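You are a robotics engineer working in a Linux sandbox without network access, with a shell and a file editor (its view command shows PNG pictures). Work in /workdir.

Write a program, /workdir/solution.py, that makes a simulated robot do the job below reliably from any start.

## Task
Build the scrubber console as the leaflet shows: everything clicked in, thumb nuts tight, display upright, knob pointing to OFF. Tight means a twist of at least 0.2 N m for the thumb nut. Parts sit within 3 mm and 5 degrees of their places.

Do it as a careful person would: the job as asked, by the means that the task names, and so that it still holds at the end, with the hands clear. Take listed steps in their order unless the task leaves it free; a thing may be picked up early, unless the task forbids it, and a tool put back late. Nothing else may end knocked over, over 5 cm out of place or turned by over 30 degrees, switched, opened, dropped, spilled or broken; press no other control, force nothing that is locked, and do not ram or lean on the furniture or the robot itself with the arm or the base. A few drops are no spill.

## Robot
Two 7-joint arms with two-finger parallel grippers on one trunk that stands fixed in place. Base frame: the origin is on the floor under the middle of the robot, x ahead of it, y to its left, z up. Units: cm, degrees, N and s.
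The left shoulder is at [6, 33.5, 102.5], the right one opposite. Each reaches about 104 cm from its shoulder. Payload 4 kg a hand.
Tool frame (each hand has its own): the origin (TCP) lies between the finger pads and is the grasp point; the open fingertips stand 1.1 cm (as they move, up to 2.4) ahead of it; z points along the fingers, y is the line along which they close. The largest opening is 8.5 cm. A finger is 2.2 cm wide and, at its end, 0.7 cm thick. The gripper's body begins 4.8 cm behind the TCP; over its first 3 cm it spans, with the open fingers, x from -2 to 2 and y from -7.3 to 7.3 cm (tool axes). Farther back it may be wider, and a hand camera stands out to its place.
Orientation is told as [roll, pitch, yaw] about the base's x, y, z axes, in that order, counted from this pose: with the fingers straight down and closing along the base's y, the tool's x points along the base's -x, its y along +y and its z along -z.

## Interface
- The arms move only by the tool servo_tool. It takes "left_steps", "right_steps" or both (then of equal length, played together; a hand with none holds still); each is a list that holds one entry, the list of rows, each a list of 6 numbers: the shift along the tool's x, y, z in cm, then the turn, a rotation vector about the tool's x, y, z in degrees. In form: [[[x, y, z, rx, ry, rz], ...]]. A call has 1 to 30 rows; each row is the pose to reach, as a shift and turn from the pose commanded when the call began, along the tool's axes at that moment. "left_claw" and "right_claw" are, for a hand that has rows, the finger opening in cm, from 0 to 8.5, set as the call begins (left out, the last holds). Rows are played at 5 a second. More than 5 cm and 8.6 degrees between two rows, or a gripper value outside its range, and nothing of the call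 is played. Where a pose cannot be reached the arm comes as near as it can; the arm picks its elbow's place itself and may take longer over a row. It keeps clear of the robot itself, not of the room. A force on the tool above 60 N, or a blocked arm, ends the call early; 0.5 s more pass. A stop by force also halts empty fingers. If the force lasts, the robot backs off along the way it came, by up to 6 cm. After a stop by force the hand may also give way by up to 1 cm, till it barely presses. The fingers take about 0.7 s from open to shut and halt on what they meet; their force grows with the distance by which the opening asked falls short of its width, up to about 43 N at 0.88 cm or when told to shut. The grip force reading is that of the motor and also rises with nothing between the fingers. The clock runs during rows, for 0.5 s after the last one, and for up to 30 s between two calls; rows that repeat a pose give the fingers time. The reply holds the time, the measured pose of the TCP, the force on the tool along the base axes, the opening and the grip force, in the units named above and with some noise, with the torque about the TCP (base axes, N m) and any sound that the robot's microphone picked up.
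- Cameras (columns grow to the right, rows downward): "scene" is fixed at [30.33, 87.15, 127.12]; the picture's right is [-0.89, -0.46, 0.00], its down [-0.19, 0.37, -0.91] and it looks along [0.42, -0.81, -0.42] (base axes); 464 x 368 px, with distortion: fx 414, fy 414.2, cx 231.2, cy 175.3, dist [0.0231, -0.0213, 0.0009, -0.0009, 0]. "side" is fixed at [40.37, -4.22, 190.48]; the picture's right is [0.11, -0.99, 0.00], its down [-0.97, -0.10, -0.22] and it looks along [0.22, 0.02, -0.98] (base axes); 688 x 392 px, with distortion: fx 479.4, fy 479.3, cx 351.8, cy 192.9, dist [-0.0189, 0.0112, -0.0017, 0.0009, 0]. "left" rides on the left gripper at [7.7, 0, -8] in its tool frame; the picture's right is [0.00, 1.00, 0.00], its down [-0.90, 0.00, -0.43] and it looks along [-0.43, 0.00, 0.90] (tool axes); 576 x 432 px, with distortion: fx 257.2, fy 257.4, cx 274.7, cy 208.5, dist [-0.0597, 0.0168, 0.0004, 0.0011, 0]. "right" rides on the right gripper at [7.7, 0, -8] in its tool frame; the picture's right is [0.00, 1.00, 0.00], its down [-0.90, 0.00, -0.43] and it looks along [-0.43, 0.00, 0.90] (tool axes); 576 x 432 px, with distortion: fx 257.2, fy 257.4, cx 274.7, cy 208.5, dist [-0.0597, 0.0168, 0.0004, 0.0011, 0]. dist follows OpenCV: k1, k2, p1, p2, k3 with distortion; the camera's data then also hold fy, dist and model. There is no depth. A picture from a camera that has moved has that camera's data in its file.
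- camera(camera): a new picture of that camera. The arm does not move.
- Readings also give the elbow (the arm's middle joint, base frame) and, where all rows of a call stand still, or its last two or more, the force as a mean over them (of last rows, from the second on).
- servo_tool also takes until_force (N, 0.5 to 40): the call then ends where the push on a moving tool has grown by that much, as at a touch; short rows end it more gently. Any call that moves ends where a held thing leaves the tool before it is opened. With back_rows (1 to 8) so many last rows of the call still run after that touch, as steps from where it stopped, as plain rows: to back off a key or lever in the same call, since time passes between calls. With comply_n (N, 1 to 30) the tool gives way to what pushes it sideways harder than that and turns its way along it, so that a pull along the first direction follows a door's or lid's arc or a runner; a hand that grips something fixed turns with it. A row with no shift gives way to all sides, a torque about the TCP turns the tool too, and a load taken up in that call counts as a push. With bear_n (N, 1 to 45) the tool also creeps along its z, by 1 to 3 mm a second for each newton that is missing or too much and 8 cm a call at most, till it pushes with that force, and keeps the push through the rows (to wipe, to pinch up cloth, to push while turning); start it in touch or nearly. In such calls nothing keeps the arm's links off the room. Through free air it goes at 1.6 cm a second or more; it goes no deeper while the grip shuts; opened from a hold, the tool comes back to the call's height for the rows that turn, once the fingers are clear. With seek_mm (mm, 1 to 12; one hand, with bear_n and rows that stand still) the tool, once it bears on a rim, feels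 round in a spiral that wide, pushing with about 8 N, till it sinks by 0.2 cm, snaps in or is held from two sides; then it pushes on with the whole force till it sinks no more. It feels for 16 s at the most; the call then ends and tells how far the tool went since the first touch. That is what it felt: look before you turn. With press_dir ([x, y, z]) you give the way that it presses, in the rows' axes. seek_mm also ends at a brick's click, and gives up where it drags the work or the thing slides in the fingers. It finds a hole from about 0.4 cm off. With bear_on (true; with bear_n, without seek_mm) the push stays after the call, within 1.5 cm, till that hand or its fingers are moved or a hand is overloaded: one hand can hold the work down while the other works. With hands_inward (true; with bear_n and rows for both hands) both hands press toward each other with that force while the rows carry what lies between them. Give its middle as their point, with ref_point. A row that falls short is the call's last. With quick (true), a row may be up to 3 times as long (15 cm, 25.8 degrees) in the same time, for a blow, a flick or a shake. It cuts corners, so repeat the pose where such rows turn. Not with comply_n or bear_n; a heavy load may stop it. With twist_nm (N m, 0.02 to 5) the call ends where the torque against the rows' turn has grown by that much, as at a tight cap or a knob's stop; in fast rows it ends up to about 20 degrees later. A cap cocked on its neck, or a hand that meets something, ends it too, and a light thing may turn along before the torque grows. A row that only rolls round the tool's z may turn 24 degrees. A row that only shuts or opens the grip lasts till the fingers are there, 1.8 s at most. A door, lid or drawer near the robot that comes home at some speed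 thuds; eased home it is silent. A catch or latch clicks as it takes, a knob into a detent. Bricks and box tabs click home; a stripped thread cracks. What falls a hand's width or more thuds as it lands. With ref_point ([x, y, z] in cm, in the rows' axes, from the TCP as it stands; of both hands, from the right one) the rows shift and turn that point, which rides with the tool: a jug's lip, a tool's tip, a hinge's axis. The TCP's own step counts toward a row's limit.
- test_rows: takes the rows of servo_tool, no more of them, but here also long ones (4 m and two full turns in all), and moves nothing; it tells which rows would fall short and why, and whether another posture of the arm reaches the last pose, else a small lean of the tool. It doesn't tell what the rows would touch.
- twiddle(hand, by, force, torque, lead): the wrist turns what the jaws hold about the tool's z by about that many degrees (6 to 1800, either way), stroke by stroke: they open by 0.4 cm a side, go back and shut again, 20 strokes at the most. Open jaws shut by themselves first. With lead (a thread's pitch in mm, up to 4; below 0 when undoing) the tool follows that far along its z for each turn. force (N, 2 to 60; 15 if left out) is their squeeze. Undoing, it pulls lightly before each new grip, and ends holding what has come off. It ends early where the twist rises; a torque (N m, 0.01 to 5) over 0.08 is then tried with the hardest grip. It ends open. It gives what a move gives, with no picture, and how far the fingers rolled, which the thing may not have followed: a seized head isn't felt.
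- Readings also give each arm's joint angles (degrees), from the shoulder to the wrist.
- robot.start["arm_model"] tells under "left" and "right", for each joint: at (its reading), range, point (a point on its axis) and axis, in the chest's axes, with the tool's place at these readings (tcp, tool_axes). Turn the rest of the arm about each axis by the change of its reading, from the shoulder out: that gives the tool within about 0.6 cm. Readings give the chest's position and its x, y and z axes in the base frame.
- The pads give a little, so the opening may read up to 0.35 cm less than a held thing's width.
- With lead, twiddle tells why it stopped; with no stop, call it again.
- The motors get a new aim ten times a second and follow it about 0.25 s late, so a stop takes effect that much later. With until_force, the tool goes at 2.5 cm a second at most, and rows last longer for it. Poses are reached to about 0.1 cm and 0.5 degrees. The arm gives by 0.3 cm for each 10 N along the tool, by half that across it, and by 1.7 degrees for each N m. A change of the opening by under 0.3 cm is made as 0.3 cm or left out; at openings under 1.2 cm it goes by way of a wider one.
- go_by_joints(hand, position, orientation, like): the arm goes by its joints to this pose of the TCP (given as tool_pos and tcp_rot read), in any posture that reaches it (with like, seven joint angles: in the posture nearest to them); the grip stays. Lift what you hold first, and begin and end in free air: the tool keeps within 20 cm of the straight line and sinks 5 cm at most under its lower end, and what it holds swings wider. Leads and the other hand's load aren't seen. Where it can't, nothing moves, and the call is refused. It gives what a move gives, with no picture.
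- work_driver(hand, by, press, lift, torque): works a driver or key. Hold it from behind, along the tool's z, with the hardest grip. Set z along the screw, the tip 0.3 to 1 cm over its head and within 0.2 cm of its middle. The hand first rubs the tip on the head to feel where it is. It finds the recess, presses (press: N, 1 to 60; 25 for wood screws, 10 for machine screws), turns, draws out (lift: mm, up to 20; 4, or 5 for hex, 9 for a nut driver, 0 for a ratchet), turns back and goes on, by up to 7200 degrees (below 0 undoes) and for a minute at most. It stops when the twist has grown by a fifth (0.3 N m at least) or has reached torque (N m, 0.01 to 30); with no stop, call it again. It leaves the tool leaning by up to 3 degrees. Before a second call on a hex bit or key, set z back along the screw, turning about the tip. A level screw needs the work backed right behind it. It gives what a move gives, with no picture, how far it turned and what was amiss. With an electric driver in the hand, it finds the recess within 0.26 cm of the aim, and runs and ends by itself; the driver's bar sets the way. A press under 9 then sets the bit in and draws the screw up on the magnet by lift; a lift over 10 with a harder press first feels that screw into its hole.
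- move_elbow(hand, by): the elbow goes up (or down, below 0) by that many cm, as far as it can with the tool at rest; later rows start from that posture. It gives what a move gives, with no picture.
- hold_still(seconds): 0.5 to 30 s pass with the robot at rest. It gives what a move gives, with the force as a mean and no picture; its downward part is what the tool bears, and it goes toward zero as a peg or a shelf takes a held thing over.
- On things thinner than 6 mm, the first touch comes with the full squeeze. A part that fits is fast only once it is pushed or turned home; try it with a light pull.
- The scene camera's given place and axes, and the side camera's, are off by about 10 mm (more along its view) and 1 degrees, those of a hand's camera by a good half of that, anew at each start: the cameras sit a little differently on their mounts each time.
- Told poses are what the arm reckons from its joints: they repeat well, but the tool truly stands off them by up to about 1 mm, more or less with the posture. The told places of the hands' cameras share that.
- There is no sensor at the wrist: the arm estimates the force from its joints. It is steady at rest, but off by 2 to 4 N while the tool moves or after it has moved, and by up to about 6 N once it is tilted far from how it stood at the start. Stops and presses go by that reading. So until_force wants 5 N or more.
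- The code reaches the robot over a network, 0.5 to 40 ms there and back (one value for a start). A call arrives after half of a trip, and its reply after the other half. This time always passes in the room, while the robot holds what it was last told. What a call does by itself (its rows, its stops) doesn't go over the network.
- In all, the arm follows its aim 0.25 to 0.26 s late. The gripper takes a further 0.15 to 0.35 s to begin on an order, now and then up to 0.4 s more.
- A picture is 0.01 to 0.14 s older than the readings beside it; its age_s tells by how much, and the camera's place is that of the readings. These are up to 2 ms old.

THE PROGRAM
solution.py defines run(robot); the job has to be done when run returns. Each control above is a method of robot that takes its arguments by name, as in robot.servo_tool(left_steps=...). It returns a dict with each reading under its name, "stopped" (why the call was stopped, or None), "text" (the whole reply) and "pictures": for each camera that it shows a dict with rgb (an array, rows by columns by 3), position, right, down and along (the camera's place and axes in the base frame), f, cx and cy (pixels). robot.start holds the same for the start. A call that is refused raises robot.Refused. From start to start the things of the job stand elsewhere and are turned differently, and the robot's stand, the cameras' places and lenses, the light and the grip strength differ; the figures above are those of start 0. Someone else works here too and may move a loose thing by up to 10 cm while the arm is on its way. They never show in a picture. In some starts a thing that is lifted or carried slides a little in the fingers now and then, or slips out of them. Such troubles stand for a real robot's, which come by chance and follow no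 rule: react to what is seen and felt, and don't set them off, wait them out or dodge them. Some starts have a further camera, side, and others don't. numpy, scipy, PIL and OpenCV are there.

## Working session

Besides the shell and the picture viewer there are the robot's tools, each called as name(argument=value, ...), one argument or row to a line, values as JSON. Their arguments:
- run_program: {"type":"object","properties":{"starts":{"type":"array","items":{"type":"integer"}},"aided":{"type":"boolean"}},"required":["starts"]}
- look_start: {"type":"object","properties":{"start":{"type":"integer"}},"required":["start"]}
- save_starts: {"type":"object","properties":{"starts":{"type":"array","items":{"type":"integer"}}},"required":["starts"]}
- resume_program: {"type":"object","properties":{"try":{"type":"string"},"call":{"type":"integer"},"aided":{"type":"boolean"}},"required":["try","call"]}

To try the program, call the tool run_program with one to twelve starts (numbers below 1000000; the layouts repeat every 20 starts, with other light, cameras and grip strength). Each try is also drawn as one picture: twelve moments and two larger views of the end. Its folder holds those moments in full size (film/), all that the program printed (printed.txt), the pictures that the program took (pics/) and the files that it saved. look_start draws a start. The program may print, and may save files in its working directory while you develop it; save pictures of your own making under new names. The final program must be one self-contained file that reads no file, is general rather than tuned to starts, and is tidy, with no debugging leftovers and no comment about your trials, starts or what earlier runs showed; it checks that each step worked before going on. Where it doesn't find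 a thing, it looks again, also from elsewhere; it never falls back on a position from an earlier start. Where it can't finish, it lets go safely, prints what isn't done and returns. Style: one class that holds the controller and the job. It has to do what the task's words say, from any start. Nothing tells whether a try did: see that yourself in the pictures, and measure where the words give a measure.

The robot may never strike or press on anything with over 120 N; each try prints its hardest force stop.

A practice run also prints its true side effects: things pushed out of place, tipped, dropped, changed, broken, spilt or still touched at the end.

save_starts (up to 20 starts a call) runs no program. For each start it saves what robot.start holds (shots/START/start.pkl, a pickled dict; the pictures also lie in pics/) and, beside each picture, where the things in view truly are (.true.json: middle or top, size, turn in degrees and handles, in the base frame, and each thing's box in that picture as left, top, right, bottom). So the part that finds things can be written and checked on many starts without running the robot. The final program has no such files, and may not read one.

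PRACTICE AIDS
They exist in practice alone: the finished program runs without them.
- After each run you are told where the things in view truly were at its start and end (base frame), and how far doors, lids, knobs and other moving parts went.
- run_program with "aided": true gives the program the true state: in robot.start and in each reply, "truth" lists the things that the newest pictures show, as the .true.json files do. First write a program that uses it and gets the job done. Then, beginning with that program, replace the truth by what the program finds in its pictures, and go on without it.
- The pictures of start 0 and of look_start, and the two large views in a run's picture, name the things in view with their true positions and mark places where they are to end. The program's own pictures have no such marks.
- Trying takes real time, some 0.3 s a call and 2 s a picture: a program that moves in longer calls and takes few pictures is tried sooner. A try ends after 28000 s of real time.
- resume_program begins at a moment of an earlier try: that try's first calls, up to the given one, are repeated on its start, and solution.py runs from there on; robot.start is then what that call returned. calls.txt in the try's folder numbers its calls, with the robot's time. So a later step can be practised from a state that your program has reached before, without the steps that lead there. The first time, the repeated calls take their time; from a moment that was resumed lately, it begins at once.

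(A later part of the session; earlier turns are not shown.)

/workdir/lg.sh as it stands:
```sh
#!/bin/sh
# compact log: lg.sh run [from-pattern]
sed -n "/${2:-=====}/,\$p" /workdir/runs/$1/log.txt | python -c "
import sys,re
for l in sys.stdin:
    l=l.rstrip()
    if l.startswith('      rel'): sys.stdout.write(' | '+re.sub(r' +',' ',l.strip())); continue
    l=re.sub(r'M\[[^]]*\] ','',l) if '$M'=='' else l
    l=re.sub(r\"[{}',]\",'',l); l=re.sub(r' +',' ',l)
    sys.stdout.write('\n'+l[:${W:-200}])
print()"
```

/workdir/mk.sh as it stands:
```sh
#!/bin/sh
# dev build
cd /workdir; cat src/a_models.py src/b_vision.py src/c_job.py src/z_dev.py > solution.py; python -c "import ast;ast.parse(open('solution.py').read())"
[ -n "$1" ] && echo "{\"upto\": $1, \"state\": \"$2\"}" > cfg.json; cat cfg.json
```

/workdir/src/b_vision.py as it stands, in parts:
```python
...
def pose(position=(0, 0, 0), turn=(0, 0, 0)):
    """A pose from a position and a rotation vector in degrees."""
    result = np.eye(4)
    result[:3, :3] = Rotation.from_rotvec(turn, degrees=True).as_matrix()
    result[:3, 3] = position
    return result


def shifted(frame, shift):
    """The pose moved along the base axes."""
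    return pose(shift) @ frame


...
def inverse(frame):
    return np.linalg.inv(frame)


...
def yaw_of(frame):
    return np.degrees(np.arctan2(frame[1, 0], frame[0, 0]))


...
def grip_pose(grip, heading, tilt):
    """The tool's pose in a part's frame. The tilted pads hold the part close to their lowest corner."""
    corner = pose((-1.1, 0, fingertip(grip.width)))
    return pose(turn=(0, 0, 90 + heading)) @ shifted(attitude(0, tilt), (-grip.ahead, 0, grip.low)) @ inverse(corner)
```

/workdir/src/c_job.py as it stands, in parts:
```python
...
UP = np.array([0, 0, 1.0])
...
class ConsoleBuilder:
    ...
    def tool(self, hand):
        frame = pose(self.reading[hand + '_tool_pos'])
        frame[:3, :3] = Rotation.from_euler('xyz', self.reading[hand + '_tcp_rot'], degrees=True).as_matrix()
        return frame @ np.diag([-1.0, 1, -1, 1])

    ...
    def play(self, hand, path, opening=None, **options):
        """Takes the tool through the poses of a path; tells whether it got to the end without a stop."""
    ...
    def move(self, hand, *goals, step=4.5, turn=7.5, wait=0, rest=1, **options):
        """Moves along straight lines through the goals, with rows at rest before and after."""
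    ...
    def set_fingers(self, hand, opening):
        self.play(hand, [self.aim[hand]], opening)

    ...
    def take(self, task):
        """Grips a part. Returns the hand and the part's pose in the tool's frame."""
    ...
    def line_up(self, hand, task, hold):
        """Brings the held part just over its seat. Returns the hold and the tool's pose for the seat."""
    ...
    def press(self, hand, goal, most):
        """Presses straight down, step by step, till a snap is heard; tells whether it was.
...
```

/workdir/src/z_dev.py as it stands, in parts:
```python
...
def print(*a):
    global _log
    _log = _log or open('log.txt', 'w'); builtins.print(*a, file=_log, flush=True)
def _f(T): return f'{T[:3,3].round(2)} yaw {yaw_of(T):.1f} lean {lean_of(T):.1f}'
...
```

View /workdir/runs/016_start1/ov_217_nut.jpg

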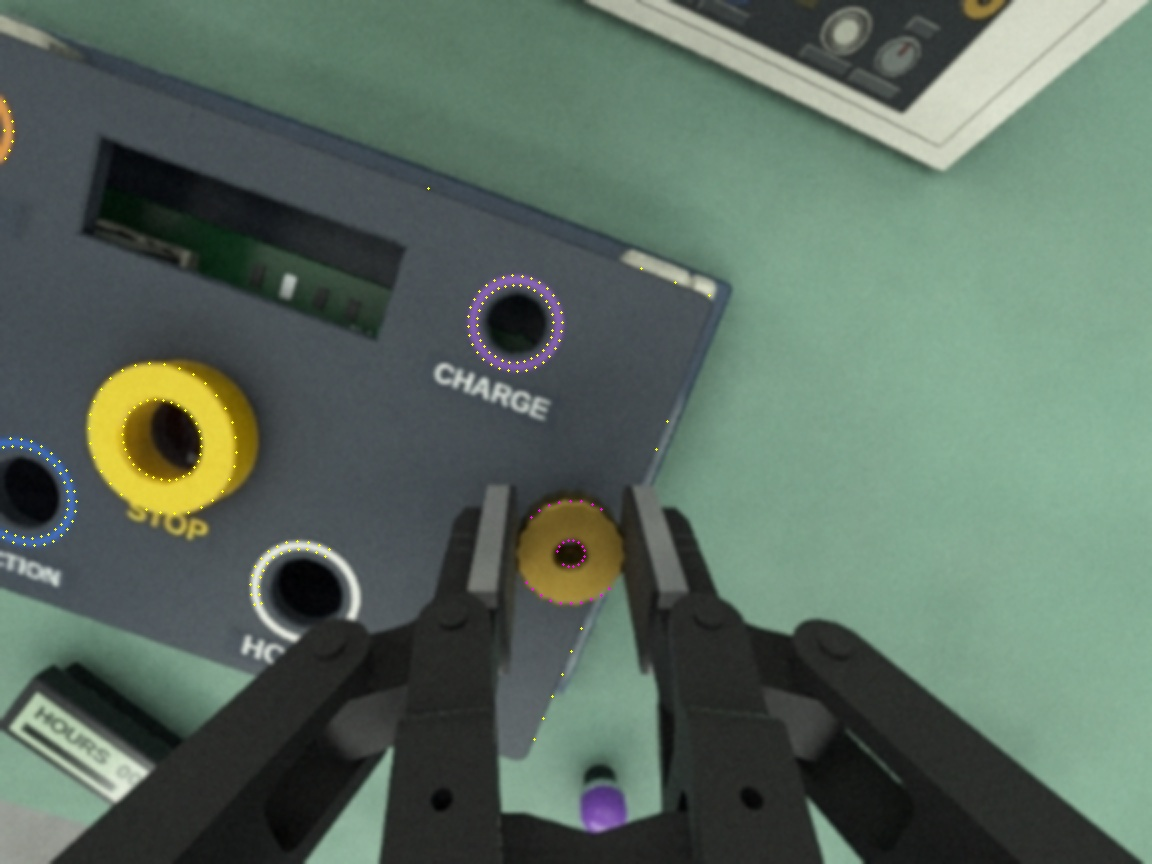

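```bash
cd /workdir && cat > exp.py <<'E'
t = b.tasks[8]
hand, hold = b.take(t)
hold, goal = b.line_up(hand, t, hold)
b.move(hand, shifted(goal, 0.3 * UP), step=0.1, until_force=5, rest=0)
b.press(hand, goal, 6)
def truth():
    r = robot.camera(camera=hand)
    tr = r.get('truth')
    if isinstance(tr, dict): tr = tr.get('things', tr)
    for x in tr or []:
        if 'nut' in x['name'] and x['centre'][2] > 78: print('   TRUTH', {k: x[k] for k in x if k not in ('box', 'size', 'name')})
truth()
axis = pose((goal @ hold)[:3, 3])
def at(h, dz):
    return shifted(axis @ pose(turn=(0, 0, h - yaw_of(goal))) @ inverse(axis) @ goal, UP * dz)
def sweep(a, c, z0, z1):
    n = int(abs(a - c) / 7.5) + 1
    return [at(h, z) for h, z in zip(np.linspace(a, c, n + 1)[1:], np.linspace(z0, z1, n + 1)[1:])]
h = yaw_of(goal)
z = b.tool(hand)[2, 3] - goal[2, 3]
print('z0', z)
for i in range(12):
    path = sweep(h, -50, z - 0.4, z - 0.4)
    going = b.play(hand, path + path[-1:] * 2)
    truth()
    z = b.tool(hand)[2, 3] - goal[2, 3]
    print('z', z)
    b.play(hand, [at(-50, z)] * 3)
    b.set_fingers(hand, 3.5)
    b.play(hand, sweep(-50, 80, z, z) + [at(80, z)])
    h = 80
    b.set_fingers(hand, 0)
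    b.play(hand, [at(80, z - 0.4)] * 2)
E
./mk.sh -1 016_start1/state_169.pkl
```

```text
{"upto": -1, "state": "016_start1/state_169.pkl"}
```

resume_program(
  try="016_start1",
  call=169,
  aided=true,
)

```text
start 1: the program ran to its end; ended at 478 s after 100 calls; force stops 0; side effects: wj co nut0 is still touched; picture: runs/017_start1/film.png
truly, at the start (base frame, cm): relay board middle [84.8, -27.2, 75.2], turned -82.0 degrees; console fascia middle [78.6, 34.2, 75.0], turned -112.0 degrees; plug-in relay middle [60.0, 12.4, 75.3], turned -81.0 degrees; plug-in relay middle [59.7, 18.3, 75.3], turned -96.0 degrees; cartridge fuse middle [56.7, 27.0, 75.2], turned -74.0 degrees; cartridge fuse middle [61.2, 41.9, 75.2], turned -92.0 degrees; cartridge fuse middle [55.6, 22.6, 75.2], turned -83.0 degrees; thumb nut middle [74.0, -28.7, 74.7], turned -85.0 degrees; thumb nut middle [73.7, -21.1, 74.7], turned -102.0 degrees; push button middle [54.4, -28.2, 75.2], turned -121.0 degrees; push button middle [64.1, -25.6, 75.2], turned -107.0 degrees; push button middle [57.9, -38.0, 75.2], turned -65.0 degrees; signal lens middle [54.9, -13.8, 75.3], turned -65.0 degrees; signal lens middle [62.3, -18.6, 75.3], turned -99.0 degrees; stop button middle [66.2, -37.1, 76.0], turned -94.0 degrees; hour display middle [56.7, 3.2, 75.0], turned -112.0 degrees
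truly, at the end (base frame, cm): relay board middle [75.9, 0.0, 77.1], turned -90.0 degrees; console fascia middle [75.9, 0.0, 81.0], turned -90.0 degrees; plug-in relay middle [73.8, 5.4, 77.7], turned -90.0 degrees; plug-in relay middle [78.0, 5.4, 77.7], turned -90.0 degrees; cartridge fuse middle [79.0, -5.0, 77.6], turned -90.0 degrees; cartridge fuse middle [75.9, -5.0, 77.6], turned -90.0 degrees; cartridge fuse middle [72.8, -5.0, 77.6], turned -90.0 degrees; thumb nut middle [76.8, -11.3, 81.5], turned -125.0 degrees; thumb nut middle [73.7, -21.1, 74.7], turned -102.0 degrees; push button middle [54.4, -28.2, 75.2], turned -121.0 degrees; push button middle [64.1, -25.6, 75.2], turned -107.0 degrees; push button middle [57.9, -38.0, 75.2], turned -65.0 degrees; signal lens middle [54.9, -13.8, 75.3], turned -65.0 degrees; signal lens middle [62.3, -18.6, 75.3], turned -99.0 degrees; stop button middle [66.2, -37.1, 76.0], turned -94.0 degrees; hour display middle [56.7, 3.2, 75.0], turned -112.0 degrees
```

```bash
cd /workdir && M=1 ./lg.sh 017_start1 'z0' | grep -v 'claw: 3.5' | cut -c1-190 | head -90; grep TRUTH runs/017_start1/log.txt | head -3
```

```text
z0 0.5367257749616954
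 #186 321.4 r 12r -> [76.74 -11.31 84.25] F[4.9 0.3 1.4] M[-0.14 0.24 -0.09] w2.69 | rel [0.15 0.04 0.52] [ 0.5 -0.22 -50.22]
 TRUTH centre: [76.7 -11.3 81.9] yaw: -136.0 tilt: 0 foot_top_z: [81.2 82.7]
z 0.5167257749616994
 #188 322.6 r 3r -> [76.74 -11.31 84.25] F[5.2 -0.2 -2.7] M[-0.11 0.1 -0.08] w2.69 | rel [0.15 0.04 0.52] [ 0.46 -0.31 -50.24]
 #190 328.4 r 19r -> [76.62 -11.27 84.24] F[1.8 0.8 -0.2] M[-0.11 0.1 0.04] w3.55 | rel [-0. -0.12 0.51] [-0.18 -0.27 79.46]
 #191 329.8 r 1r claw: 0.0 -> [76.7 -11.29 84.28] F[4.4 0.6 -0.7] M[-0.05 0.04 -0.01] w2.69 | rel [ 0.01 -0.03 0.55] [-0.03 -0.28 79.33]
 #192 330.7 r 2r -> [76.7 -11.29 84.28] F[3.2 -0.2 3.9] M[-0.06 0.17 0.03] w2.69 | rel [ 0.01 -0.03 0.55] [-0.03 -0.28 79.43]
 #193 335.3 r 20r -> [76.74 -11.28 84.24] F[-2.2 -1.3 4.8] M[0.19 -0.11 0.08] w2.69 | rel [0.12 0.03 0.51] [ 0.33 -0.36 -50.47]
 TRUTH centre: [76.7 -11.3 81.9] yaw: 94.0 tilt: 0 foot_top_z: [81.1 82.6]
z 0.5067257749616942
 #195 336.4 r 3r -> [76.74 -11.27 84.24] F[-0.5 -2.5 1.3] M[0.14 -0.18 0.08] w2.69 | rel [0.11 0.03 0.51] [ 0.28 -0.45 -50.4 ]
 #197 341.7 r 19r -> [76.65 -11.33 84.25] F[1.2 0.8 -2.1] M[-0.06 0.15 -0.11] w3.55 | rel [ 0.05 -0.07 0.52] [ 0.18 -0.37 79.67]
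 #198 342.9 r 1r claw: 0.0 -> [76.74 -11.31 84.24] F[1.3 0.3 -0.6] M[-0.05 -0.15 -0.2] w2.69 | rel [0.02 0.01 0.51] [ 0.15 0.01 79.66]
 #199 343.8 r 2r -> [76.73 -11.3 84.24] F[1.5 0.3 3.6] M[-0.16 0.13 -0.19] w2.69 | rel [0.02 0. 0.51] [-0.03 -0.28 79.63]
 #200 348.4 r 20r -> [76.74 -11.27 84.2] F[2.6 -0.4 1.6] M[-0.19 -0.01 -0.11] w2.69 | rel [0.12 0.04 0.47] [ 0.55 -0.36 -50.54]
 TRUTH centre: [76.7 -11.3 81.9] yaw: -36.0 tilt: 0 foot_top_z: [81.1 82.6]
z 0.4667257749617022
 #202 349.5 r 3r -> [76.74 -11.27 84.2] F[2.1 -2.2 -0.9] M[-0.17 -0.09 -0.12] w2.69 | rel [0.12 0.04 0.47] [ 0.51 -0.45 -50.57]
 #204 355.0 r 19r -> [76.63 -11.32 84.25] F[1.3 0.0 -2.7] M[0.26 -0.01 -0.09] w3.55 | rel [ 0.04 -0.09 0.52] [ 0.1 -0.44 79.37]
 #205 356.4 r 1r claw: 0.0 -> [76.72 -11.33 84.2] F[4.6 0.1 -0.4] M[0.07 0.09 -0.01] w2.69 | rel [0.06 0.01 0.47] [ 0.23 -0.6 79.32]
 #206 357.3 r 2r -> [76.72 -11.33 84.2] F[3.3 -1.0 4.2] M[0.04 0.2 0.01] w2.69 | rel [0.06 0.01 0.47] [ 0.23 -0.6 79.32]
 #207 361.8 r 20r -> [76.72 -11.26 84.17] F[3.8 0.3 4.4] M[-0.17 0.25 -0.05] w2.69 | rel [0.09 0.01 0.44] [ 0.27 -0.23 -50.54]
 TRUTH centre: [76.7 -11.3 81.8] yaw: -167.0 tilt: 0 foot_top_z: [81.1 82.6]
z 0.43672577496170106
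 #209 363.0 r 3r -> [76.72 -11.26 84.17] F[2.7 -1.1 1.9] M[-0.15 0.15 -0.04] w2.69 | rel [0.1 0.01 0.44] [ 0.33 -0.36 -50.57]
 #211 368.5 r 19r -> [76.62 -11.29 84.18] F[2.9 -0.5 -2.2] M[0.16 0.46 0.0] w3.55 | rel [ 0.01 -0.12 0.45] [-0.08 -0.05 79.78]
 #212 369.8 r 1r claw: 0.0 -> [76.72 -11.31 84.2] F[2.0 -0.2 -1.1] M[0.07 0.1 -0.11] w2.69 | rel [ 0.03 -0.01 0.47] [-0.02 -0.13 79.66]
 #213 370.8 r 2r -> [76.71 -11.31 84.2] F[1.9 -1.1 3.3] M[0.07 0.2 -0.09] w2.69 | rel [ 0.03 -0.02 0.47] [ 0.05 -0.21 79.63]
 #214 375.3 r 20r -> [76.73 -11.27 84.16] F[2.1 -1.7 2.9] M[0.07 0.17 0.05] w2.69 | rel [0.1 0.03 0.43] [ 0.32 -0.14 -50.72]
 TRUTH centre: [76.7 -11.3 81.8] yaw: 63.0 tilt: 0 foot_top_z: [81.0 82.5]
z 0.42672577496169595
 #216 376.5 r 3r -> [76.73 -11.26 84.16] F[1.9 -3.7 -0.9] M[0.09 0.04 0.02] w2.69 | rel [0.09 0.02 0.43] [ 0.27 -0.23 -50.74]
 #218 382.0 r 19r -> [76.69 -11.27 84.18] F[2.1 -0.4 -1.1] M[-0.06 0.21 0.0] w3.55 | rel [-0.01 -0.05 0.45] [-0.23 -0.04 79.41]
 #219 383.3 r 1r claw: 0.0 -> [76.73 -11.28 84.2] F[2.6 -0.2 -1.5] M[-0.02 0.05 -0.05] w2.69 | rel [ 0. -0.01 0.47] [-0.23 -0.04 79.41]
 #220 384.3 r 2r -> [76.74 -11.29 84.2] F[0.1 -0.9 3.2] M[-0.05 0.1 -0.05] w2.69 | rel [ 0.01 -0. 0.47] [-0.23 -0.04 79.41]
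 #221 388.8 r 20r -> [76.74 -11.32 84.16] F[2.7 -0.3 4.9] M[0.12 0.33 -0.17] w2.69 | rel [0.15 0.05 0.43] [ 0.55 -0.13 -50.19]
 TRUTH centre: [76.7 -11.3 81.7] yaw: -66.0 tilt: 0 foot_top_z: [81.0 82.5]
z 0.42672577496169595
 #223 390.0 r 3r -> [76.74 -11.32 84.16] F[3.4 -2.1 0.8] M[0.1 0.21 -0.16] w2.69 | rel [0.16 0.04 0.43] [ 0.5 -0.22 -50.22]
 #225 395.6 r 19r -> [76.62 -11.28 84.15] F[0.8 0.4 -0.6] M[-0.06 0.06 0.01] w3.55 | rel [-0. -0.13 0.42] [-0.3 0.04 79.64]
 #226 396.7 r 1r claw: 0.0 -> [76.72 -11.31 84.16] F[5.5 -1.3 -1.2] M[0.19 0.26 0.02] w2.69 | rel [ 0.03 -0.02 0.43] [-0.17 -0.12 79.48]
 #227 397.6 r 2r -> [76.72 -11.32 84.16] F[1.4 -2.0 3.5] M[0.16 0.32 -0.01] w2.69 | rel [ 0.04 -0.02 0.43] [-0.17 -0.12 79.58]
 #228 402.2 r 20r -> [76.72 -11.27 84.13] F[3.0 0.9 2.5] M[-0.19 0.09 -0.12] w2.69 | rel [0.1 0.01 0.4 ] [ 0.27 -0.23 -50.44]
 TRUTH centre: [76.7 -11.3 81.7] yaw: 164.0 tilt: 0 foot_top_z: [81.0 82.5]
z 0.3967257749616948
 #230 403.4 r 3r -> [76.73 -11.26 84.13] F[2.3 -0.9 -0.2] M[-0.13 -0.01 -0.13] w2.69 | rel [0.09 0.02 0.4 ] [ 0.27 -0.23 -50.44]
 #232 408.8 r 19r -> [76.65 -11.27 84.1] F[-1.2 1.1 -0.9] M[-0.22 -0.3 -0.06] w3.55 | rel [ 0. -0.08 0.37] [-0.13 -0.5 79.6 ]
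 #233 410.2 r 1r claw: 0.0 -> [76.74 -11.31 84.17] F[-1.2 0.5 -0.9] M[-0.19 -0.41 -0.01] w2.69 | rel [0.04 0.01 0.44] [-0.05 -0.43 79.5 ]
 #234 411.1 r 2r -> [76.74 -11.31 84.17] F[-2.7 0.1 3.7] M[-0.23 -0.31 0.0] w2.69 | rel [0.03 0.02 0.44] [ 0.03 -0.36 79.5 ]
 #235 415.6 r 20r -> [76.74 -11.28 84.13] F[0.5 0.8 4.9] M[-0.28 0.24 -0.04] w2.69 | rel [0.12 0.04 0.4 ] [ 0.46 -0.31 -50.44]
 TRUTH centre: [76.7 -11.3 81.7] yaw: 34.0 tilt: 0 foot_top_z: [80.9 82.4]
z 0.3967257749616948
 #237 416.8 r 3r -> [76.74 -11.28 84.13] F[2.6 1.2 0.7] M[-0.26 0.12 -0.04] w2.69 | rel [0.12 0.04 0.4 ] [ 0.46 -0.31 -50.44]
 #239 422.3 r 19r -> [76.65 -11.32 84.05] F[1.2 -0.7 -0.4] M[-0.02 0.0 0.01] w3.53 | rel [ 0.04 -0.09 0.32] [-0.17 -0.12 79.48]
 #240 423.6 r 1r claw: 0.0 -> [76.73 -11.32 84.19] F[2.3 -1.0 -1.4] M[0.11 -0.19 0.0] w2.69 | rel [0.04 0. 0.46] [-0.03 -0.28 79.43]
 #241 424.6 r 2r -> [76.73 -11.32 84.18] F[-0.5 -2.1 3.4] M[0.11 -0.11 0.01] w2.69 | rel [ 0.04 -0. 0.45] [-0.1 -0.2 79.46]
 #242 429.1 r 20r -> [76.7 -11.29 84.13] F[1.5 -2.5 2.2] M[0.22 -0.09 0.06] w2.69 | rel [0.14 0. 0.4 ] [ 0.56 -0.36 -50.34]
 TRUTH centre: [76.7 -11.3 81.6] yaw: -95.0 tilt: 0 foot_top_z: [80.9 82.4]
z 0.3967257749616948
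 #244 430.3 r 3r -> [76.7 -11.29 84.13] F[3.2 -1.9 -2.4] M[0.25 -0.22 0.06] w2.69 | rel [0.14 0. 0.4 ] [ 0.55 -0.36 -50.44]
 #246 435.8 r 19r -> [76.7 -11.34 84.12] F[1.4 -1.2 -0.7] M[0.21 0.09 -0.09] w3.55 | rel [ 0.06 -0.04 0.39] [-0.23 -0.04 79.41]
 #247 437.1 r 1r claw: 0.0 -> [76.74 -11.36 84.13] F[2.1 -0.8 -1.0] M[0.17 -0.03 -0.16] w2.69 | rel [0.08 0. 0.4 ] [-0.17 -0.12 79.38]
 #248 438.1 r 2r -> [76.74 -11.36 84.13] F[2.4 -1.4 3.5] M[0.14 0.09 -0.11] w2.69 | rel [0.08 0. 0.4 ] [-0.08 -0.05 79.38]
 #249 442.6 r 20r -> [76.69 -11.26 84.1] F[1.8 -3.7 4.5] M[0.35 0.3 0.01] w2.69 | rel [ 0.09 -0.01 0.37] [ 0.32 -0.14 -50.52]
 TRUTH centre: [76.7 -11.3 81.6] yaw: 135.0 tilt: 0 foot_top_z: [80.9 82.4]
z 0.3667257749616937
 #251 443.8 r 3r -> [76.69 -11.26 84.1] F[3.9 -2.9 0.0] M[0.34 0.21 0.0] w2.69 | rel [ 0.09 -0.01 0.37] [ 0.32 -0.14 -50.52]
 #253 449.2 r 19r -> [76.64 -11.28 84.14] F[1.5 0.2 -1.6] M[-0.01 0.14 -0.1] w3.55 | rel [ 0. -0.08 0.41] [ 0.1 -0.44 79.67]
 #254 450.4 r 1r claw: 0.0 -> [76.71 -11.3 84.09] F[1.9 0.0 0.1] M[-0.1 -0.01 -0.14] w2.69 | rel [ 0.03 -0. 0.36] [ 0.17 -0.52 79.65]
 #255 451.3 r 2r -> [76.71 -11.3 84.09] F[-1.4 -0.9 4.8] M[-0.14 0.05 -0.15] w2.69 | rel [ 0.02 -0. 0.36] [ 0.25 -0.45 79.65]
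 #256 455.9 r 20r -> [76.72 -11.29 84.05] F[1.5 -0.9 4.5] M[0.05 0.06 -0.02] w2.69 | rel [0.12 0.02 0.32] [ 0.41 -0.18 -50.32]
 TRUTH centre: [76.7 -11.3 81.6] yaw: 5.0 tilt: 0 foot_top_z: [80.8 82.3]
z 0.3167257749616965
 #258 457.0 r 3r -> [76.73 -11.29 84.05] F[3.2 -0.2 0.7] M[0.04 -0.03 -0.04] w2.69 | rel [0.12 0.03 0.32] [ 0.41 -0.18 -50.42]
 #260 462.6 r 19r -> [76.63 -11.28 83.96] F[3.2 -0.1 -0.6] M[0.08 0.3 0.07] w3.55 | rel [ 0. -0.11 0.23] [-0.23 -0.04 79.61]
 #261 463.7 r 1r claw: 0.0 -> [76.72 -11.32 84.05] F[0.7 0.1 -0.9] M[0.05 -0.09 -0.02] w2.69 | rel [ 0.04 -0.02 0.32] [-0.17 -0.12 79.58]
 #262 464.7 r 2r -> [76.72 -11.32 84.05] F[-1.1 -0.6 3.7] M[0.04 0.0 -0.01] w2.69 | rel [ 0.04 -0.02 0.32] [-0.17 -0.12 79.58]
 #263 469.2 r 20r -> [76.72 -11.27 84.01] F[1.7 -2.2 4.7] M[0.22 0.36 -0.03] w2.69 | rel [0.1 0.02 0.28] [ 0.41 -0.18 -50.32]
 TRUTH centre: [76.7 -11.3 81.5] yaw: -125.0 tilt: 0 foot_top_z: [80.8 82.3]
z 0.2767257749617045
 #265 470.4 r 3r -> [76.72 -11.27 84.02] F[4.2 -1.5 0.1] M[0.25 0.22 -0.04] w2.69 | rel [0.1 0.02 0.29] [ 0.41 -0.18 -50.32]
 #267 476.1 r 19r -> [76.69 -11.31 83.97] F[1.9 0.1 -0.7] M[0.06 0.24 -0.09] w3.55 | rel [ 0.03 -0.05 0.24] [-0.23 -0.04 79.61]
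 #268 477.2 r 1r claw: 0.0 -> [76.74 -11.33 83.99] F[3.1 0.8 -0.9] M[-0.03 0.16 -0.07] w2.69 | rel [0.05 0. 0.26] [-0.17 -0.12 79.58]
 #269 478.2 r 2r -> [76.74 -11.33 83.99] F[1.0 0.3 3.1] M[-0.03 0.22 -0.12] w2.69 | rel [0.05 0. 0.26] [-0.08 -0.05 79.58]
   TRUTH {'centre': [76.7, -11.3, 81.9], 'yaw': -66.0, 'tilt': 0, 'foot_top_z': [81.2, 82.7]}
   TRUTH {'centre': [76.7, -11.3, 81.9], 'yaw': -136.0, 'tilt': 0, 'foot_top_z': [81.2, 82.7]}
   TRUTH {'centre': [76.7, -11.3, 81.9], 'yaw': 94.0, 'tilt': 0, 'foot_top_z': [81.1, 82.6]}
```

```bash
cd /workdir && cp runs/016_start1/state_169.pkl runs/017_start1/state_267.pkl && cat > exp.py <<'E'
hand = 'right'; b.busy = hand
b.aim[hand] = b.tool(hand)
def truth():
    r = robot.camera(camera=hand)
    tr = r.get('truth')
    if isinstance(tr, dict): tr = tr.get('things', tr)
    for x in tr or []:
        if 'nut' in x['name'] and x['centre'][2] > 78: print('   TRUTH', {k: x[k] for k in x if k not in ('box', 'size', 'name')})
g = grip_pose(b.tasks[8].grip, 0, 16)
axis = pose((76.75, -11.30, 80.6), (0, 0, -90))
def at(h, dz):
    return shifted(axis @ pose(turn=(0, 0, h)) @ g, UP * dz)
print('now', _f(b.tool(hand)), 'model', _f(at(80, 0.2)))
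def sweep(a, c, z0, z1):
    n = int(abs(a - c) / 7.5) + 1
    return [at(h, z) for h, z in zip(np.linspace(a, c, n + 1)[1:], np.linspace(z0, z1, n + 1)[1:])]
z = 0.2
b.move(hand, at(80, z))
for i in range(9):
    b.set_fingers(hand, 0)
    path = sweep(80, -50, z - 0.1, z - 0.1)
    going = b.play(hand, path + path[-1:] * 2, twist_nm=0.6)
    if not going: b.play(hand, [b.aim[hand]] * 3)
    truth()
    h = yaw_of(b.aim[hand])
    z = max(0, z - 0.036)
    b.set_fingers(hand, 3.5)
    b.play(hand, sweep(h, 80, z, z) + [at(80, z)])
E
./mk.sh -1 017_start1/state_267.pkl
```

```text
{"upto": -1, "state": "017_start1/state_267.pkl"}
```

resume_program(
  try="017_start1",
  call=267,
  aided=true,
)

```text
start 1: the program ran to its end; ended at 590 s after 46 calls; force stops 0; side effects: none; picture: runs/018_start1/film.png
truly, at the start (base frame, cm): relay board middle [84.8, -27.2, 75.2], turned -82.0 degrees; console fascia middle [78.6, 34.2, 75.0], turned -112.0 degrees; plug-in relay middle [60.0, 12.4, 75.3], turned -81.0 degrees; plug-in relay middle [59.7, 18.3, 75.3], turned -96.0 degrees; cartridge fuse middle [56.7, 27.0, 75.2], turned -74.0 degrees; cartridge fuse middle [61.2, 41.9, 75.2], turned -92.0 degrees; cartridge fuse middle [55.6, 22.6, 75.2], turned -83.0 degrees; thumb nut middle [74.0, -28.7, 74.7], turned -85.0 degrees; thumb nut middle [73.7, -21.1, 74.7], turned -102.0 degrees; push button middle [54.4, -28.2, 75.2], turned -121.0 degrees; push button middle [64.1, -25.6, 75.2], turned -107.0 degrees; push button middle [57.9, -38.0, 75.2], turned -65.0 degrees; signal lens middle [54.9, -13.8, 75.3], turned -65.0 degrees; signal lens middle [62.3, -18.6, 75.3], turned -99.0 degrees; stop button middle [66.2, -37.1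, 76.0], turned -94.0 degrees; hour display middle [56.7, 3.2, 75.0], turned -112.0 degrees
truly, at the end (base frame, cm): relay board middle [76.0, 0.0, 77.1], turned -90.0 degrees; console fascia middle [75.9, 0.0, 81.0], turned -90.0 degrees; cartridge fuse middle [79.0, -5.0, 77.6], turned -90.0 degrees; thumb nut middle [76.8, -11.3, 81.3], turned -102.0 degrees; thumb nut middle [73.7, -21.1, 74.7], turned -102.0 degrees; push button middle [54.4, -28.2, 75.2], turned -121.0 degrees; push button middle [64.1, -25.6, 75.2], turned -107.0 degrees; push button middle [57.9, -38.0, 75.2], turned -65.0 degrees; signal lens middle [54.9, -13.8, 75.3], turned -65.0 degrees; signal lens middle [62.3, -18.6, 75.3], turned -99.0 degrees; stop button middle [66.2, -37.1, 76.0], turned -94.0 degrees; hour display middle [56.7, 3.2, 75.0], turned -112.0 degrees; water knob middle [61.7, -44.8, 74.9], turned -29.0 degrees; console housing middle [76.0, 0.0, 78.1], turned -90.0 degrees; leaflet middle [103.0, -0.7, 87.3], turned -92.0 degrees
```

```bash
cd /workdir && M=1 ./lg.sh 018_start1 'now' | cut -c1-190 | head -70
```

```text
now [ 76.69 -11.31 83.96] yaw 79.9 lean 164.2 model [ 76.75 -11.31 83.83] yaw 80.0 lean 164.0
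 #268 477.0 r 2r -> [76.78 -11.37 83.85] F[1.0 -0.6 -0.6] M[0.17 0.11 -0.11] w3.55
 #269 478.2 r 1r claw: 0.0 -> [76.72 -11.36 83.85] F[-1.2 -0.8 -0.7] M[0.21 0.14 -0.1] w2.69
 #270 482.7 r 20r twist_nm: 0.6 -> [76.71 -11.27 83.81] F[-1.4 -1.1 1.5] M[0.05 0.0 -0.1] w2.69
 TRUTH centre: [76.8 -11.3 81.5] yaw: 104.0 tilt: 0 foot_top_z: [80.7 82.2]
 #272 483.9 r 1r claw: 3.5 -> [76.71 -11.26 83.75] F[1.0 -1.1 -0.3] M[0.15 0.13 -0.12] w3.48
 #273 488.2 r 19r -> [76.75 -11.29 83.78] F[-0.4 -1.9 -0.9] M[0.22 -0.14 -0.1] w3.48
 #274 489.6 r 1r claw: 0.0 -> [76.76 -11.31 83.92] F[1.1 -0.4 -0.4] M[0.07 0.02 -0.06] w2.69
 #275 494.1 r 20r twist_nm: 0.6 -> [76.74 -11.3 83.88] F[1.4 0.8 2.6] M[-0.05 0.23 -0.36] w2.69
 TRUTH centre: [76.7 -11.3 81.5] yaw: -26.0 tilt: 0 foot_top_z: [80.7 82.2]
 #277 495.3 r 1r claw: 3.5 -> [76.71 -11.31 83.76] F[0.5 0.6 0.0] M[-0.06 0.17 -0.22] w3.55
 #278 499.6 r 19r -> [76.74 -11.38 83.86] F[1.8 0.5 -2.2] M[0.12 0.06 0.16] w3.55
 #279 501.0 r 1r claw: 0.0 -> [76.72 -11.39 83.82] F[1.4 -0.3 -0.5] M[0.17 0.04 0.15] w2.69
 #280 505.5 r 20r twist_nm: 0.6 -> [76.7 -11.25 83.75] F[0.2 -1.4 2.7] M[0.05 -0.01 -0.11] w2.69
 TRUTH centre: [76.7 -11.3 81.4] yaw: -155.0 tilt: 0 foot_top_z: [80.7 82.2]
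 #282 506.7 r 1r claw: 3.5 -> [76.69 -11.26 83.66] F[2.9 0.2 -1.6] M[-0.07 0.36 -0.25] w3.55
 #283 511.0 r 19r -> [76.7 -11.35 83.76] F[1.8 1.9 0.2] M[-0.26 0.2 -0.09] w3.55
 #284 512.2 r 1r claw: 0.0 -> [76.74 -11.29 83.81] F[0.5 -0.3 0.6] M[0.05 0.06 -0.18] w2.69
 #285 516.7 r 20r twist_nm: 0.6 -> [76.75 -11.32 83.77] F[4.3 -1.8 2.9] M[0.24 0.26 -0.17] w2.69
 TRUTH centre: [76.7 -11.3 81.4] yaw: 75.0 tilt: 0 foot_top_z: [80.6 82.1]
 #287 517.9 r 1r claw: 3.5 -> [76.64 -11.29 83.62] F[-0.9 -1.2 -1.0] M[0.25 -0.09 -0.08] w3.55
 #288 522.2 r 19r -> [76.72 -11.38 83.68] F[2.0 -0.5 -1.3] M[0.03 0.11 0.01] w3.55
 #289 523.3 r 1r claw: 0.0 -> [76.74 -11.35 83.73] F[1.8 0.2 -1.2] M[-0.1 -0.04 -0.07] w2.69
 #290 527.9 r 20r twist_nm: 0.6 -> [76.73 -11.31 83.7] F[0.9 -2.6 3.3] M[0.37 0.23 -0.09] w2.69
 TRUTH centre: [76.7 -11.3 81.4] yaw: -55.0 tilt: 0 foot_top_z: [80.6 82.1]
 #292 529.0 r 1r claw: 3.5 -> [76.7 -11.27 83.63] F[0.8 -0.9 -0.5] M[0.13 0.25 -0.14] w3.53
 #293 533.4 r 19r -> [76.74 -11.31 83.72] F[0.4 -1.1 -0.9] M[0.15 0.07 -0.17] w3.53
 #294 534.7 r 1r claw: 0.0 -> [76.73 -11.32 83.72] F[1.2 -1.0 -0.8] M[0.15 0.18 -0.14] w2.69
 #295 541.6 r 20r twist_nm: 0.6 -> [76.66 -11.21 83.65] F[0.8 -1.3 0.1] M[-0.08 -0.19 0.14] w2.69
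 TRUTH centre: [76.7 -11.3 81.3] yaw: -96.0 tilt: 0 foot_top_z: [80.6 82.1]
 #297 542.8 r 1r claw: 3.5 -> [76.66 -11.21 83.65] F[-0.1 -0.8 -0.1] M[-0.01 -0.19 -0.02] w3.55
 #298 547.2 r 19r -> [76.7 -11.3 83.67] F[2.1 -1.1 -0.5] M[0.28 0.15 -0.03] w3.55
 #299 548.3 r 1r claw: 0.0 -> [76.72 -11.3 83.71] F[2.0 0.3 -1.1] M[0.16 0.07 -0.11] w2.69
 #300 555.6 r 20r twist_nm: 0.6 -> [76.66 -11.24 83.61] F[-0.9 0.8 0.0] M[-0.06 0.22 -0.05] w2.69
 TRUTH centre: [76.7 -11.3 81.3] yaw: -98.0 tilt: 0 foot_top_z: [80.6 82.1]
 #302 556.8 r 1r claw: 3.5 -> [76.67 -11.24 83.63] F[1.5 1.9 0.1] M[-0.15 0.18 -0.16] w3.55
 #303 561.1 r 19r -> [76.67 -11.28 83.63] F[1.6 -0.3 -0.6] M[0.06 0.15 -0.09] w3.55
 #304 562.3 r 1r claw: 0.0 -> [76.73 -11.28 83.75] F[0.9 -2.7 -0.5] M[0.33 -0.16 -0.18] w2.69
 #305 569.2 r 20r twist_nm: 0.6 -> [76.68 -11.22 83.64] F[-2.8 -2.7 3.2] M[0.44 0.09 0.01] w2.69
 TRUTH centre: [76.8 -11.3 81.3] yaw: -100.0 tilt: 0 foot_top_z: [80.6 82.1]
 #307 571.5 r 1r claw: 3.5 -> [76.56 -11.18 83.8] F[0.1 -0.5 -0.7] M[0.15 -0.06 -0.11] w3.55
 #308 575.9 r 19r -> [76.67 -11.33 83.64] F[1.2 -0.3 -0.2] M[-0.13 0.03 -0.1] w3.55
 #309 577.0 r 1r claw: 0.0 -> [76.73 -11.34 83.77] F[3.1 -0.1 0.3] M[-0.11 0.51 0.0] w2.69
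 #310 584.8 r 20r twist_nm: 0.6 -> [76.7 -11.26 83.64] F[-2.9 -1.4 1.1] M[0.24 0.07 0.19] w2.69
 TRUTH centre: [76.8 -11.3 81.3] yaw: -102.0 tilt: 0 foot_top_z: [80.6 82.1]
 #312 586.0 r 1r claw: 3.5 -> [76.7 -11.25 83.64] F[-0.9 -0.7 -2.2] M[0.08 -0.12 0.09] w3.55
 #313 590.3 r 19r -> [76.68 -11.35 83.64] F[0.7 2.0 -0.3] M[-0.28 -0.1 -0.18] w3.55
```

```bash
cd /workdir && cp runs/016_start1/state_169.pkl runs/018_start1/state_313.pkl && cat > exp.py <<'E'
hand = 'right'; b.busy = hand
b.aim[hand] = b.tool(hand)
def truth():
    r = robot.camera(camera=hand)
    tr = r.get('truth')
    if isinstance(tr, dict): tr = tr.get('things', tr)
    for x in tr or []:
        if 'nut' in x['name'] and x['centre'][2] > 78: print('   TRUTH', {k: x[k] for k in x if k not in ('box', 'size', 'name')})
g = grip_pose(b.tasks[8].grip, 0, 16)
axis = pose((76.73, -11.31, 80.6), (0, 0, -90))
def at(h, dz):
    return shifted(axis @ pose(turn=(0, 0, h)) @ g, UP * dz)
print('now', _f(b.tool(hand)), 'model', _f(at(80, 0.2)))
def sweep(a, c, z0, z1):
    n = int(abs(a - c) / 7.5) + 1
    return [at(h, z) for h, z in zip(np.linspace(a, c, n + 1)[1:], np.linspace(z0, z1, n + 1)[1:])]
z = 0.0
b.move(hand, at(80, z))
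for tw in (0.1, 0.2, 0.25, 0.3, 0.35, 0.4, 0.5):
  for op in (3.5, 0):
    print('--- twist', tw, 'open' if op else 'GRIP', robot.last)
    b.set_fingers(hand, op)
    path = sweep(80, -50, z, z)
    going = b.play(hand, path, twist_nm=tw)
    print('    yaw', yaw_of(b.tool(hand)), 'force', b.reading['right_finger_force'])
    h = yaw_of(b.aim[hand])
    b.set_fingers(hand, 3.5)
    b.play(hand, sweep(h, 80, z, z) + [at(80, z)])
truth()
E
./mk.sh -1 018_start1/state_313.pkl
```

```text
{"upto": -1, "state": "018_start1/state_313.pkl"}
```

resume_program(
  try="018_start1",
  call=313,
  aided=true,
)

```text
start 1: the program ran to its end; ended at 704 s after 58 calls; force stops 0; side effects: none; picture: runs/019_start1/film.png
truly, at the start (base frame, cm): relay board middle [84.8, -27.2, 75.2], turned -82.0 degrees; console fascia middle [78.6, 34.2, 75.0], turned -112.0 degrees; plug-in relay middle [60.0, 12.4, 75.3], turned -81.0 degrees; plug-in relay middle [59.7, 18.3, 75.3], turned -96.0 degrees; cartridge fuse middle [56.7, 27.0, 75.2], turned -74.0 degrees; cartridge fuse middle [61.2, 41.9, 75.2], turned -92.0 degrees; cartridge fuse middle [55.6, 22.6, 75.2], turned -83.0 degrees; thumb nut middle [74.0, -28.7, 74.7], turned -85.0 degrees; thumb nut middle [73.7, -21.1, 74.7], turned -102.0 degrees; push button middle [54.4, -28.2, 75.2], turned -121.0 degrees; push button middle [64.1, -25.6, 75.2], turned -107.0 degrees; push button middle [57.9, -38.0, 75.2], turned -65.0 degrees; signal lens middle [54.9, -13.8, 75.3], turned -65.0 degrees; signal lens middle [62.3, -18.6, 75.3], turned -99.0 degrees; stop button middle [66.2, -37.1, 76.0], turned -94.0 degrees; hour display middle [56.7, 3.2, 75.0], turned -112.0 degrees
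truly, at the end (base frame, cm): relay board middle [76.0, 0.0, 77.1], turned -90.0 degrees; console fascia middle [75.9, -0.1, 81.0], turned -90.0 degrees; plug-in relay middle [73.9, 5.4, 77.7], turned -90.0 degrees; cartridge fuse middle [72.8, -5.0, 77.6], turned -90.0 degrees; thumb nut middle [76.8, -11.4, 81.3], turned -105.0 degrees; thumb nut middle [73.7, -21.1, 74.7], turned -102.0 degrees; push button middle [54.4, -28.2, 75.2], turned -121.0 degrees; push button middle [64.1, -25.6, 75.2], turned -107.0 degrees; push button middle [57.9, -38.0, 75.2], turned -65.0 degrees; signal lens middle [54.9, -13.8, 75.3], turned -65.0 degrees; signal lens middle [62.3, -18.6, 75.3], turned -99.0 degrees; stop button middle [66.2, -37.1, 76.0], turned -94.0 degrees; hour display middle [56.7, 3.2, 75.0], turned -112.0 degrees; water knob middle [61.7, -44.8, 74.9], turned -29.0 degrees; console housing middle [76.0, 0.0, 78.1], turned -90.0 degrees; leaflet middle [103.0, -0.7, 87.3], turned -92.0 degrees
```

```bash
cd /workdir && M=1 ./lg.sh 019_start1 'now' | grep -v -e '1r claw: 3.5' -e 'r -> ' | cut -c1-190 | head -70
```

```text
now [ 76.7 -11.34 83.63] yaw 80.0 lean 163.9 model [ 76.73 -11.32 83.83] yaw 80.0 lean 164.0
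--- twist 0.1 open servo_tool
 #316 593.5 r 18r twist_nm: 0.1 -> [76.81 -11.36 83.74] F[-0.1 0.4 -0.7] M[-0.13 -0.07 -0.03] w3.55 [stopped in row 4 : the torque grew by the amount asked]
 yaw 61.300000000000004 force 0.1
--- twist 0.1 GRIP servo_tool
 #319 596.7 r 1r claw: 0.0 -> [76.75 -11.33 83.6] F[5.0 0.5 -0.9] M[0.04 0.32 -0.04] w2.69
 #320 597.5 r 18r twist_nm: 0.1 -> [76.77 -11.26 83.61] F[1.6 0.3 0.1] M[0.15 0.04 -0.15] w2.69 [stopped in row 2 : the torque grew by the amount asked]
 yaw 78.50000000000001 force 43.3
--- twist 0.2 open servo_tool
 #324 604.6 r 18r twist_nm: 0.2 -> [76.7 -11.29 83.68] F[0.2 -0.5 0.9] M[0.13 0.09 -0.06] w3.55
 yaw -49.9 force 0.0
--- twist 0.2 GRIP servo_tool
 #327 610.8 r 1r claw: 0.0 -> [76.72 -11.4 83.68] F[5.4 0.2 -0.9] M[0.01 0.23 -0.04] w2.69
 #328 611.8 r 18r twist_nm: 0.2 -> [76.72 -11.35 83.66] F[-1.2 -1.4 1.8] M[0.01 0.18 -0.17] w2.69 [stopped in row 3 : the torque grew by the amount asked]
 yaw 71.9 force 43.9
--- twist 0.25 open servo_tool
 #332 619.0 r 18r twist_nm: 0.25 -> [76.71 -11.19 83.67] F[0.7 -1.1 -1.0] M[0.21 -0.04 -0.05] w3.53
 yaw -49.69999999999999 force 0.1
--- twist 0.25 GRIP servo_tool
 #335 625.4 r 1r claw: 0.0 -> [76.74 -11.34 83.66] F[0.9 -0.1 1.1] M[-0.13 -0.18 -0.17] w2.69
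 #336 626.2 r 18r twist_nm: 0.25 -> [76.77 -11.24 83.64] F[-0.8 -2.5 -0.2] M[0.18 -0.14 -0.19] w2.69 [stopped in row 2 : the torque grew by the amount asked]
 yaw 78.10000000000001 force 43.6
--- twist 0.3 open servo_tool
 #340 633.6 r 18r twist_nm: 0.3 -> [76.72 -11.32 83.64] F[0.9 0.4 -0.1] M[-0.12 0.11 -0.11] w3.55
 yaw -49.90000000000001 force 0.1
--- twist 0.3 GRIP servo_tool
 #343 639.8 r 1r claw: 0.0 -> [76.73 -11.4 83.69] F[1.9 0.3 -1.7] M[0.06 -0.16 -0.12] w2.69
 #344 641.3 r 18r twist_nm: 0.3 -> [76.7 -11.41 83.68] F[0.1 1.1 -2.0] M[-0.12 -0.2 -0.35] w2.69 [stopped in row 4 : the torque grew by the amount asked]
 yaw 62.199999999999996 force 43.7
--- twist 0.35 open servo_tool
 #348 648.7 r 18r twist_nm: 0.35 -> [76.67 -11.2 83.71] F[2.6 0.5 0.0] M[-0.16 0.35 -0.07] w3.55
 yaw -50.00000000000002 force 0.1
--- twist 0.35 GRIP servo_tool
 #351 655.1 r 1r claw: 0.0 -> [76.74 -11.32 83.64] F[1.3 -0.9 1.1] M[-0.02 0.01 0.21] w2.69
 #352 661.3 r 18r twist_nm: 0.35 -> [76.67 -11.28 83.64] F[1.9 -2.5 0.4] M[0.24 0.28 0.11] w2.69
 yaw -49.199999999999996 force 43.8
--- twist 0.4 open servo_tool
 #356 672.0 r 18r twist_nm: 0.4 -> [76.72 -11.28 83.68] F[1.3 -1.6 1.0] M[0.32 0.19 -0.03] w3.53
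 yaw -49.699999999999996 force 0.0
--- twist 0.4 GRIP servo_tool
 #359 678.4 r 1r claw: 0.0 -> [76.73 -11.31 83.68] F[1.5 -1.4 0.8] M[0.15 -0.08 -0.01] w2.69
 #360 679.7 r 18r twist_nm: 0.4 -> [76.83 -11.18 83.66] F[0.3 -0.8 0.0] M[-0.05 -0.12 -0.18] w2.69 [stopped in row 3 : the torque grew by the amount asked]
 yaw 65.20000000000002 force 44.0
--- twist 0.5 open servo_tool
 #364 687.0 r 18r twist_nm: 0.5 -> [76.67 -11.31 83.68] F[1.4 0.1 -1.3] M[-0.03 0.07 -0.16] w3.55
 yaw -49.50000000000001 force 0.1
--- twist 0.5 GRIP servo_tool
 #367 693.2 r 1r claw: 0.0 -> [76.73 -11.42 83.68] F[1.7 0.9 -1.1] M[-0.31 -0.27 -0.05] w2.69
 #368 698.9 r 18r twist_nm: 0.5 -> [76.66 -11.25 83.67] F[-0.4 -1.2 -1.4] M[-0.13 0.08 -0.03] w2.69
 yaw -49.2 force 44.0
 TRUTH centre: [76.8 -11.4 81.3] yaw: -105.0 tilt: 0 foot_top_z: [80.6 82.1]
```

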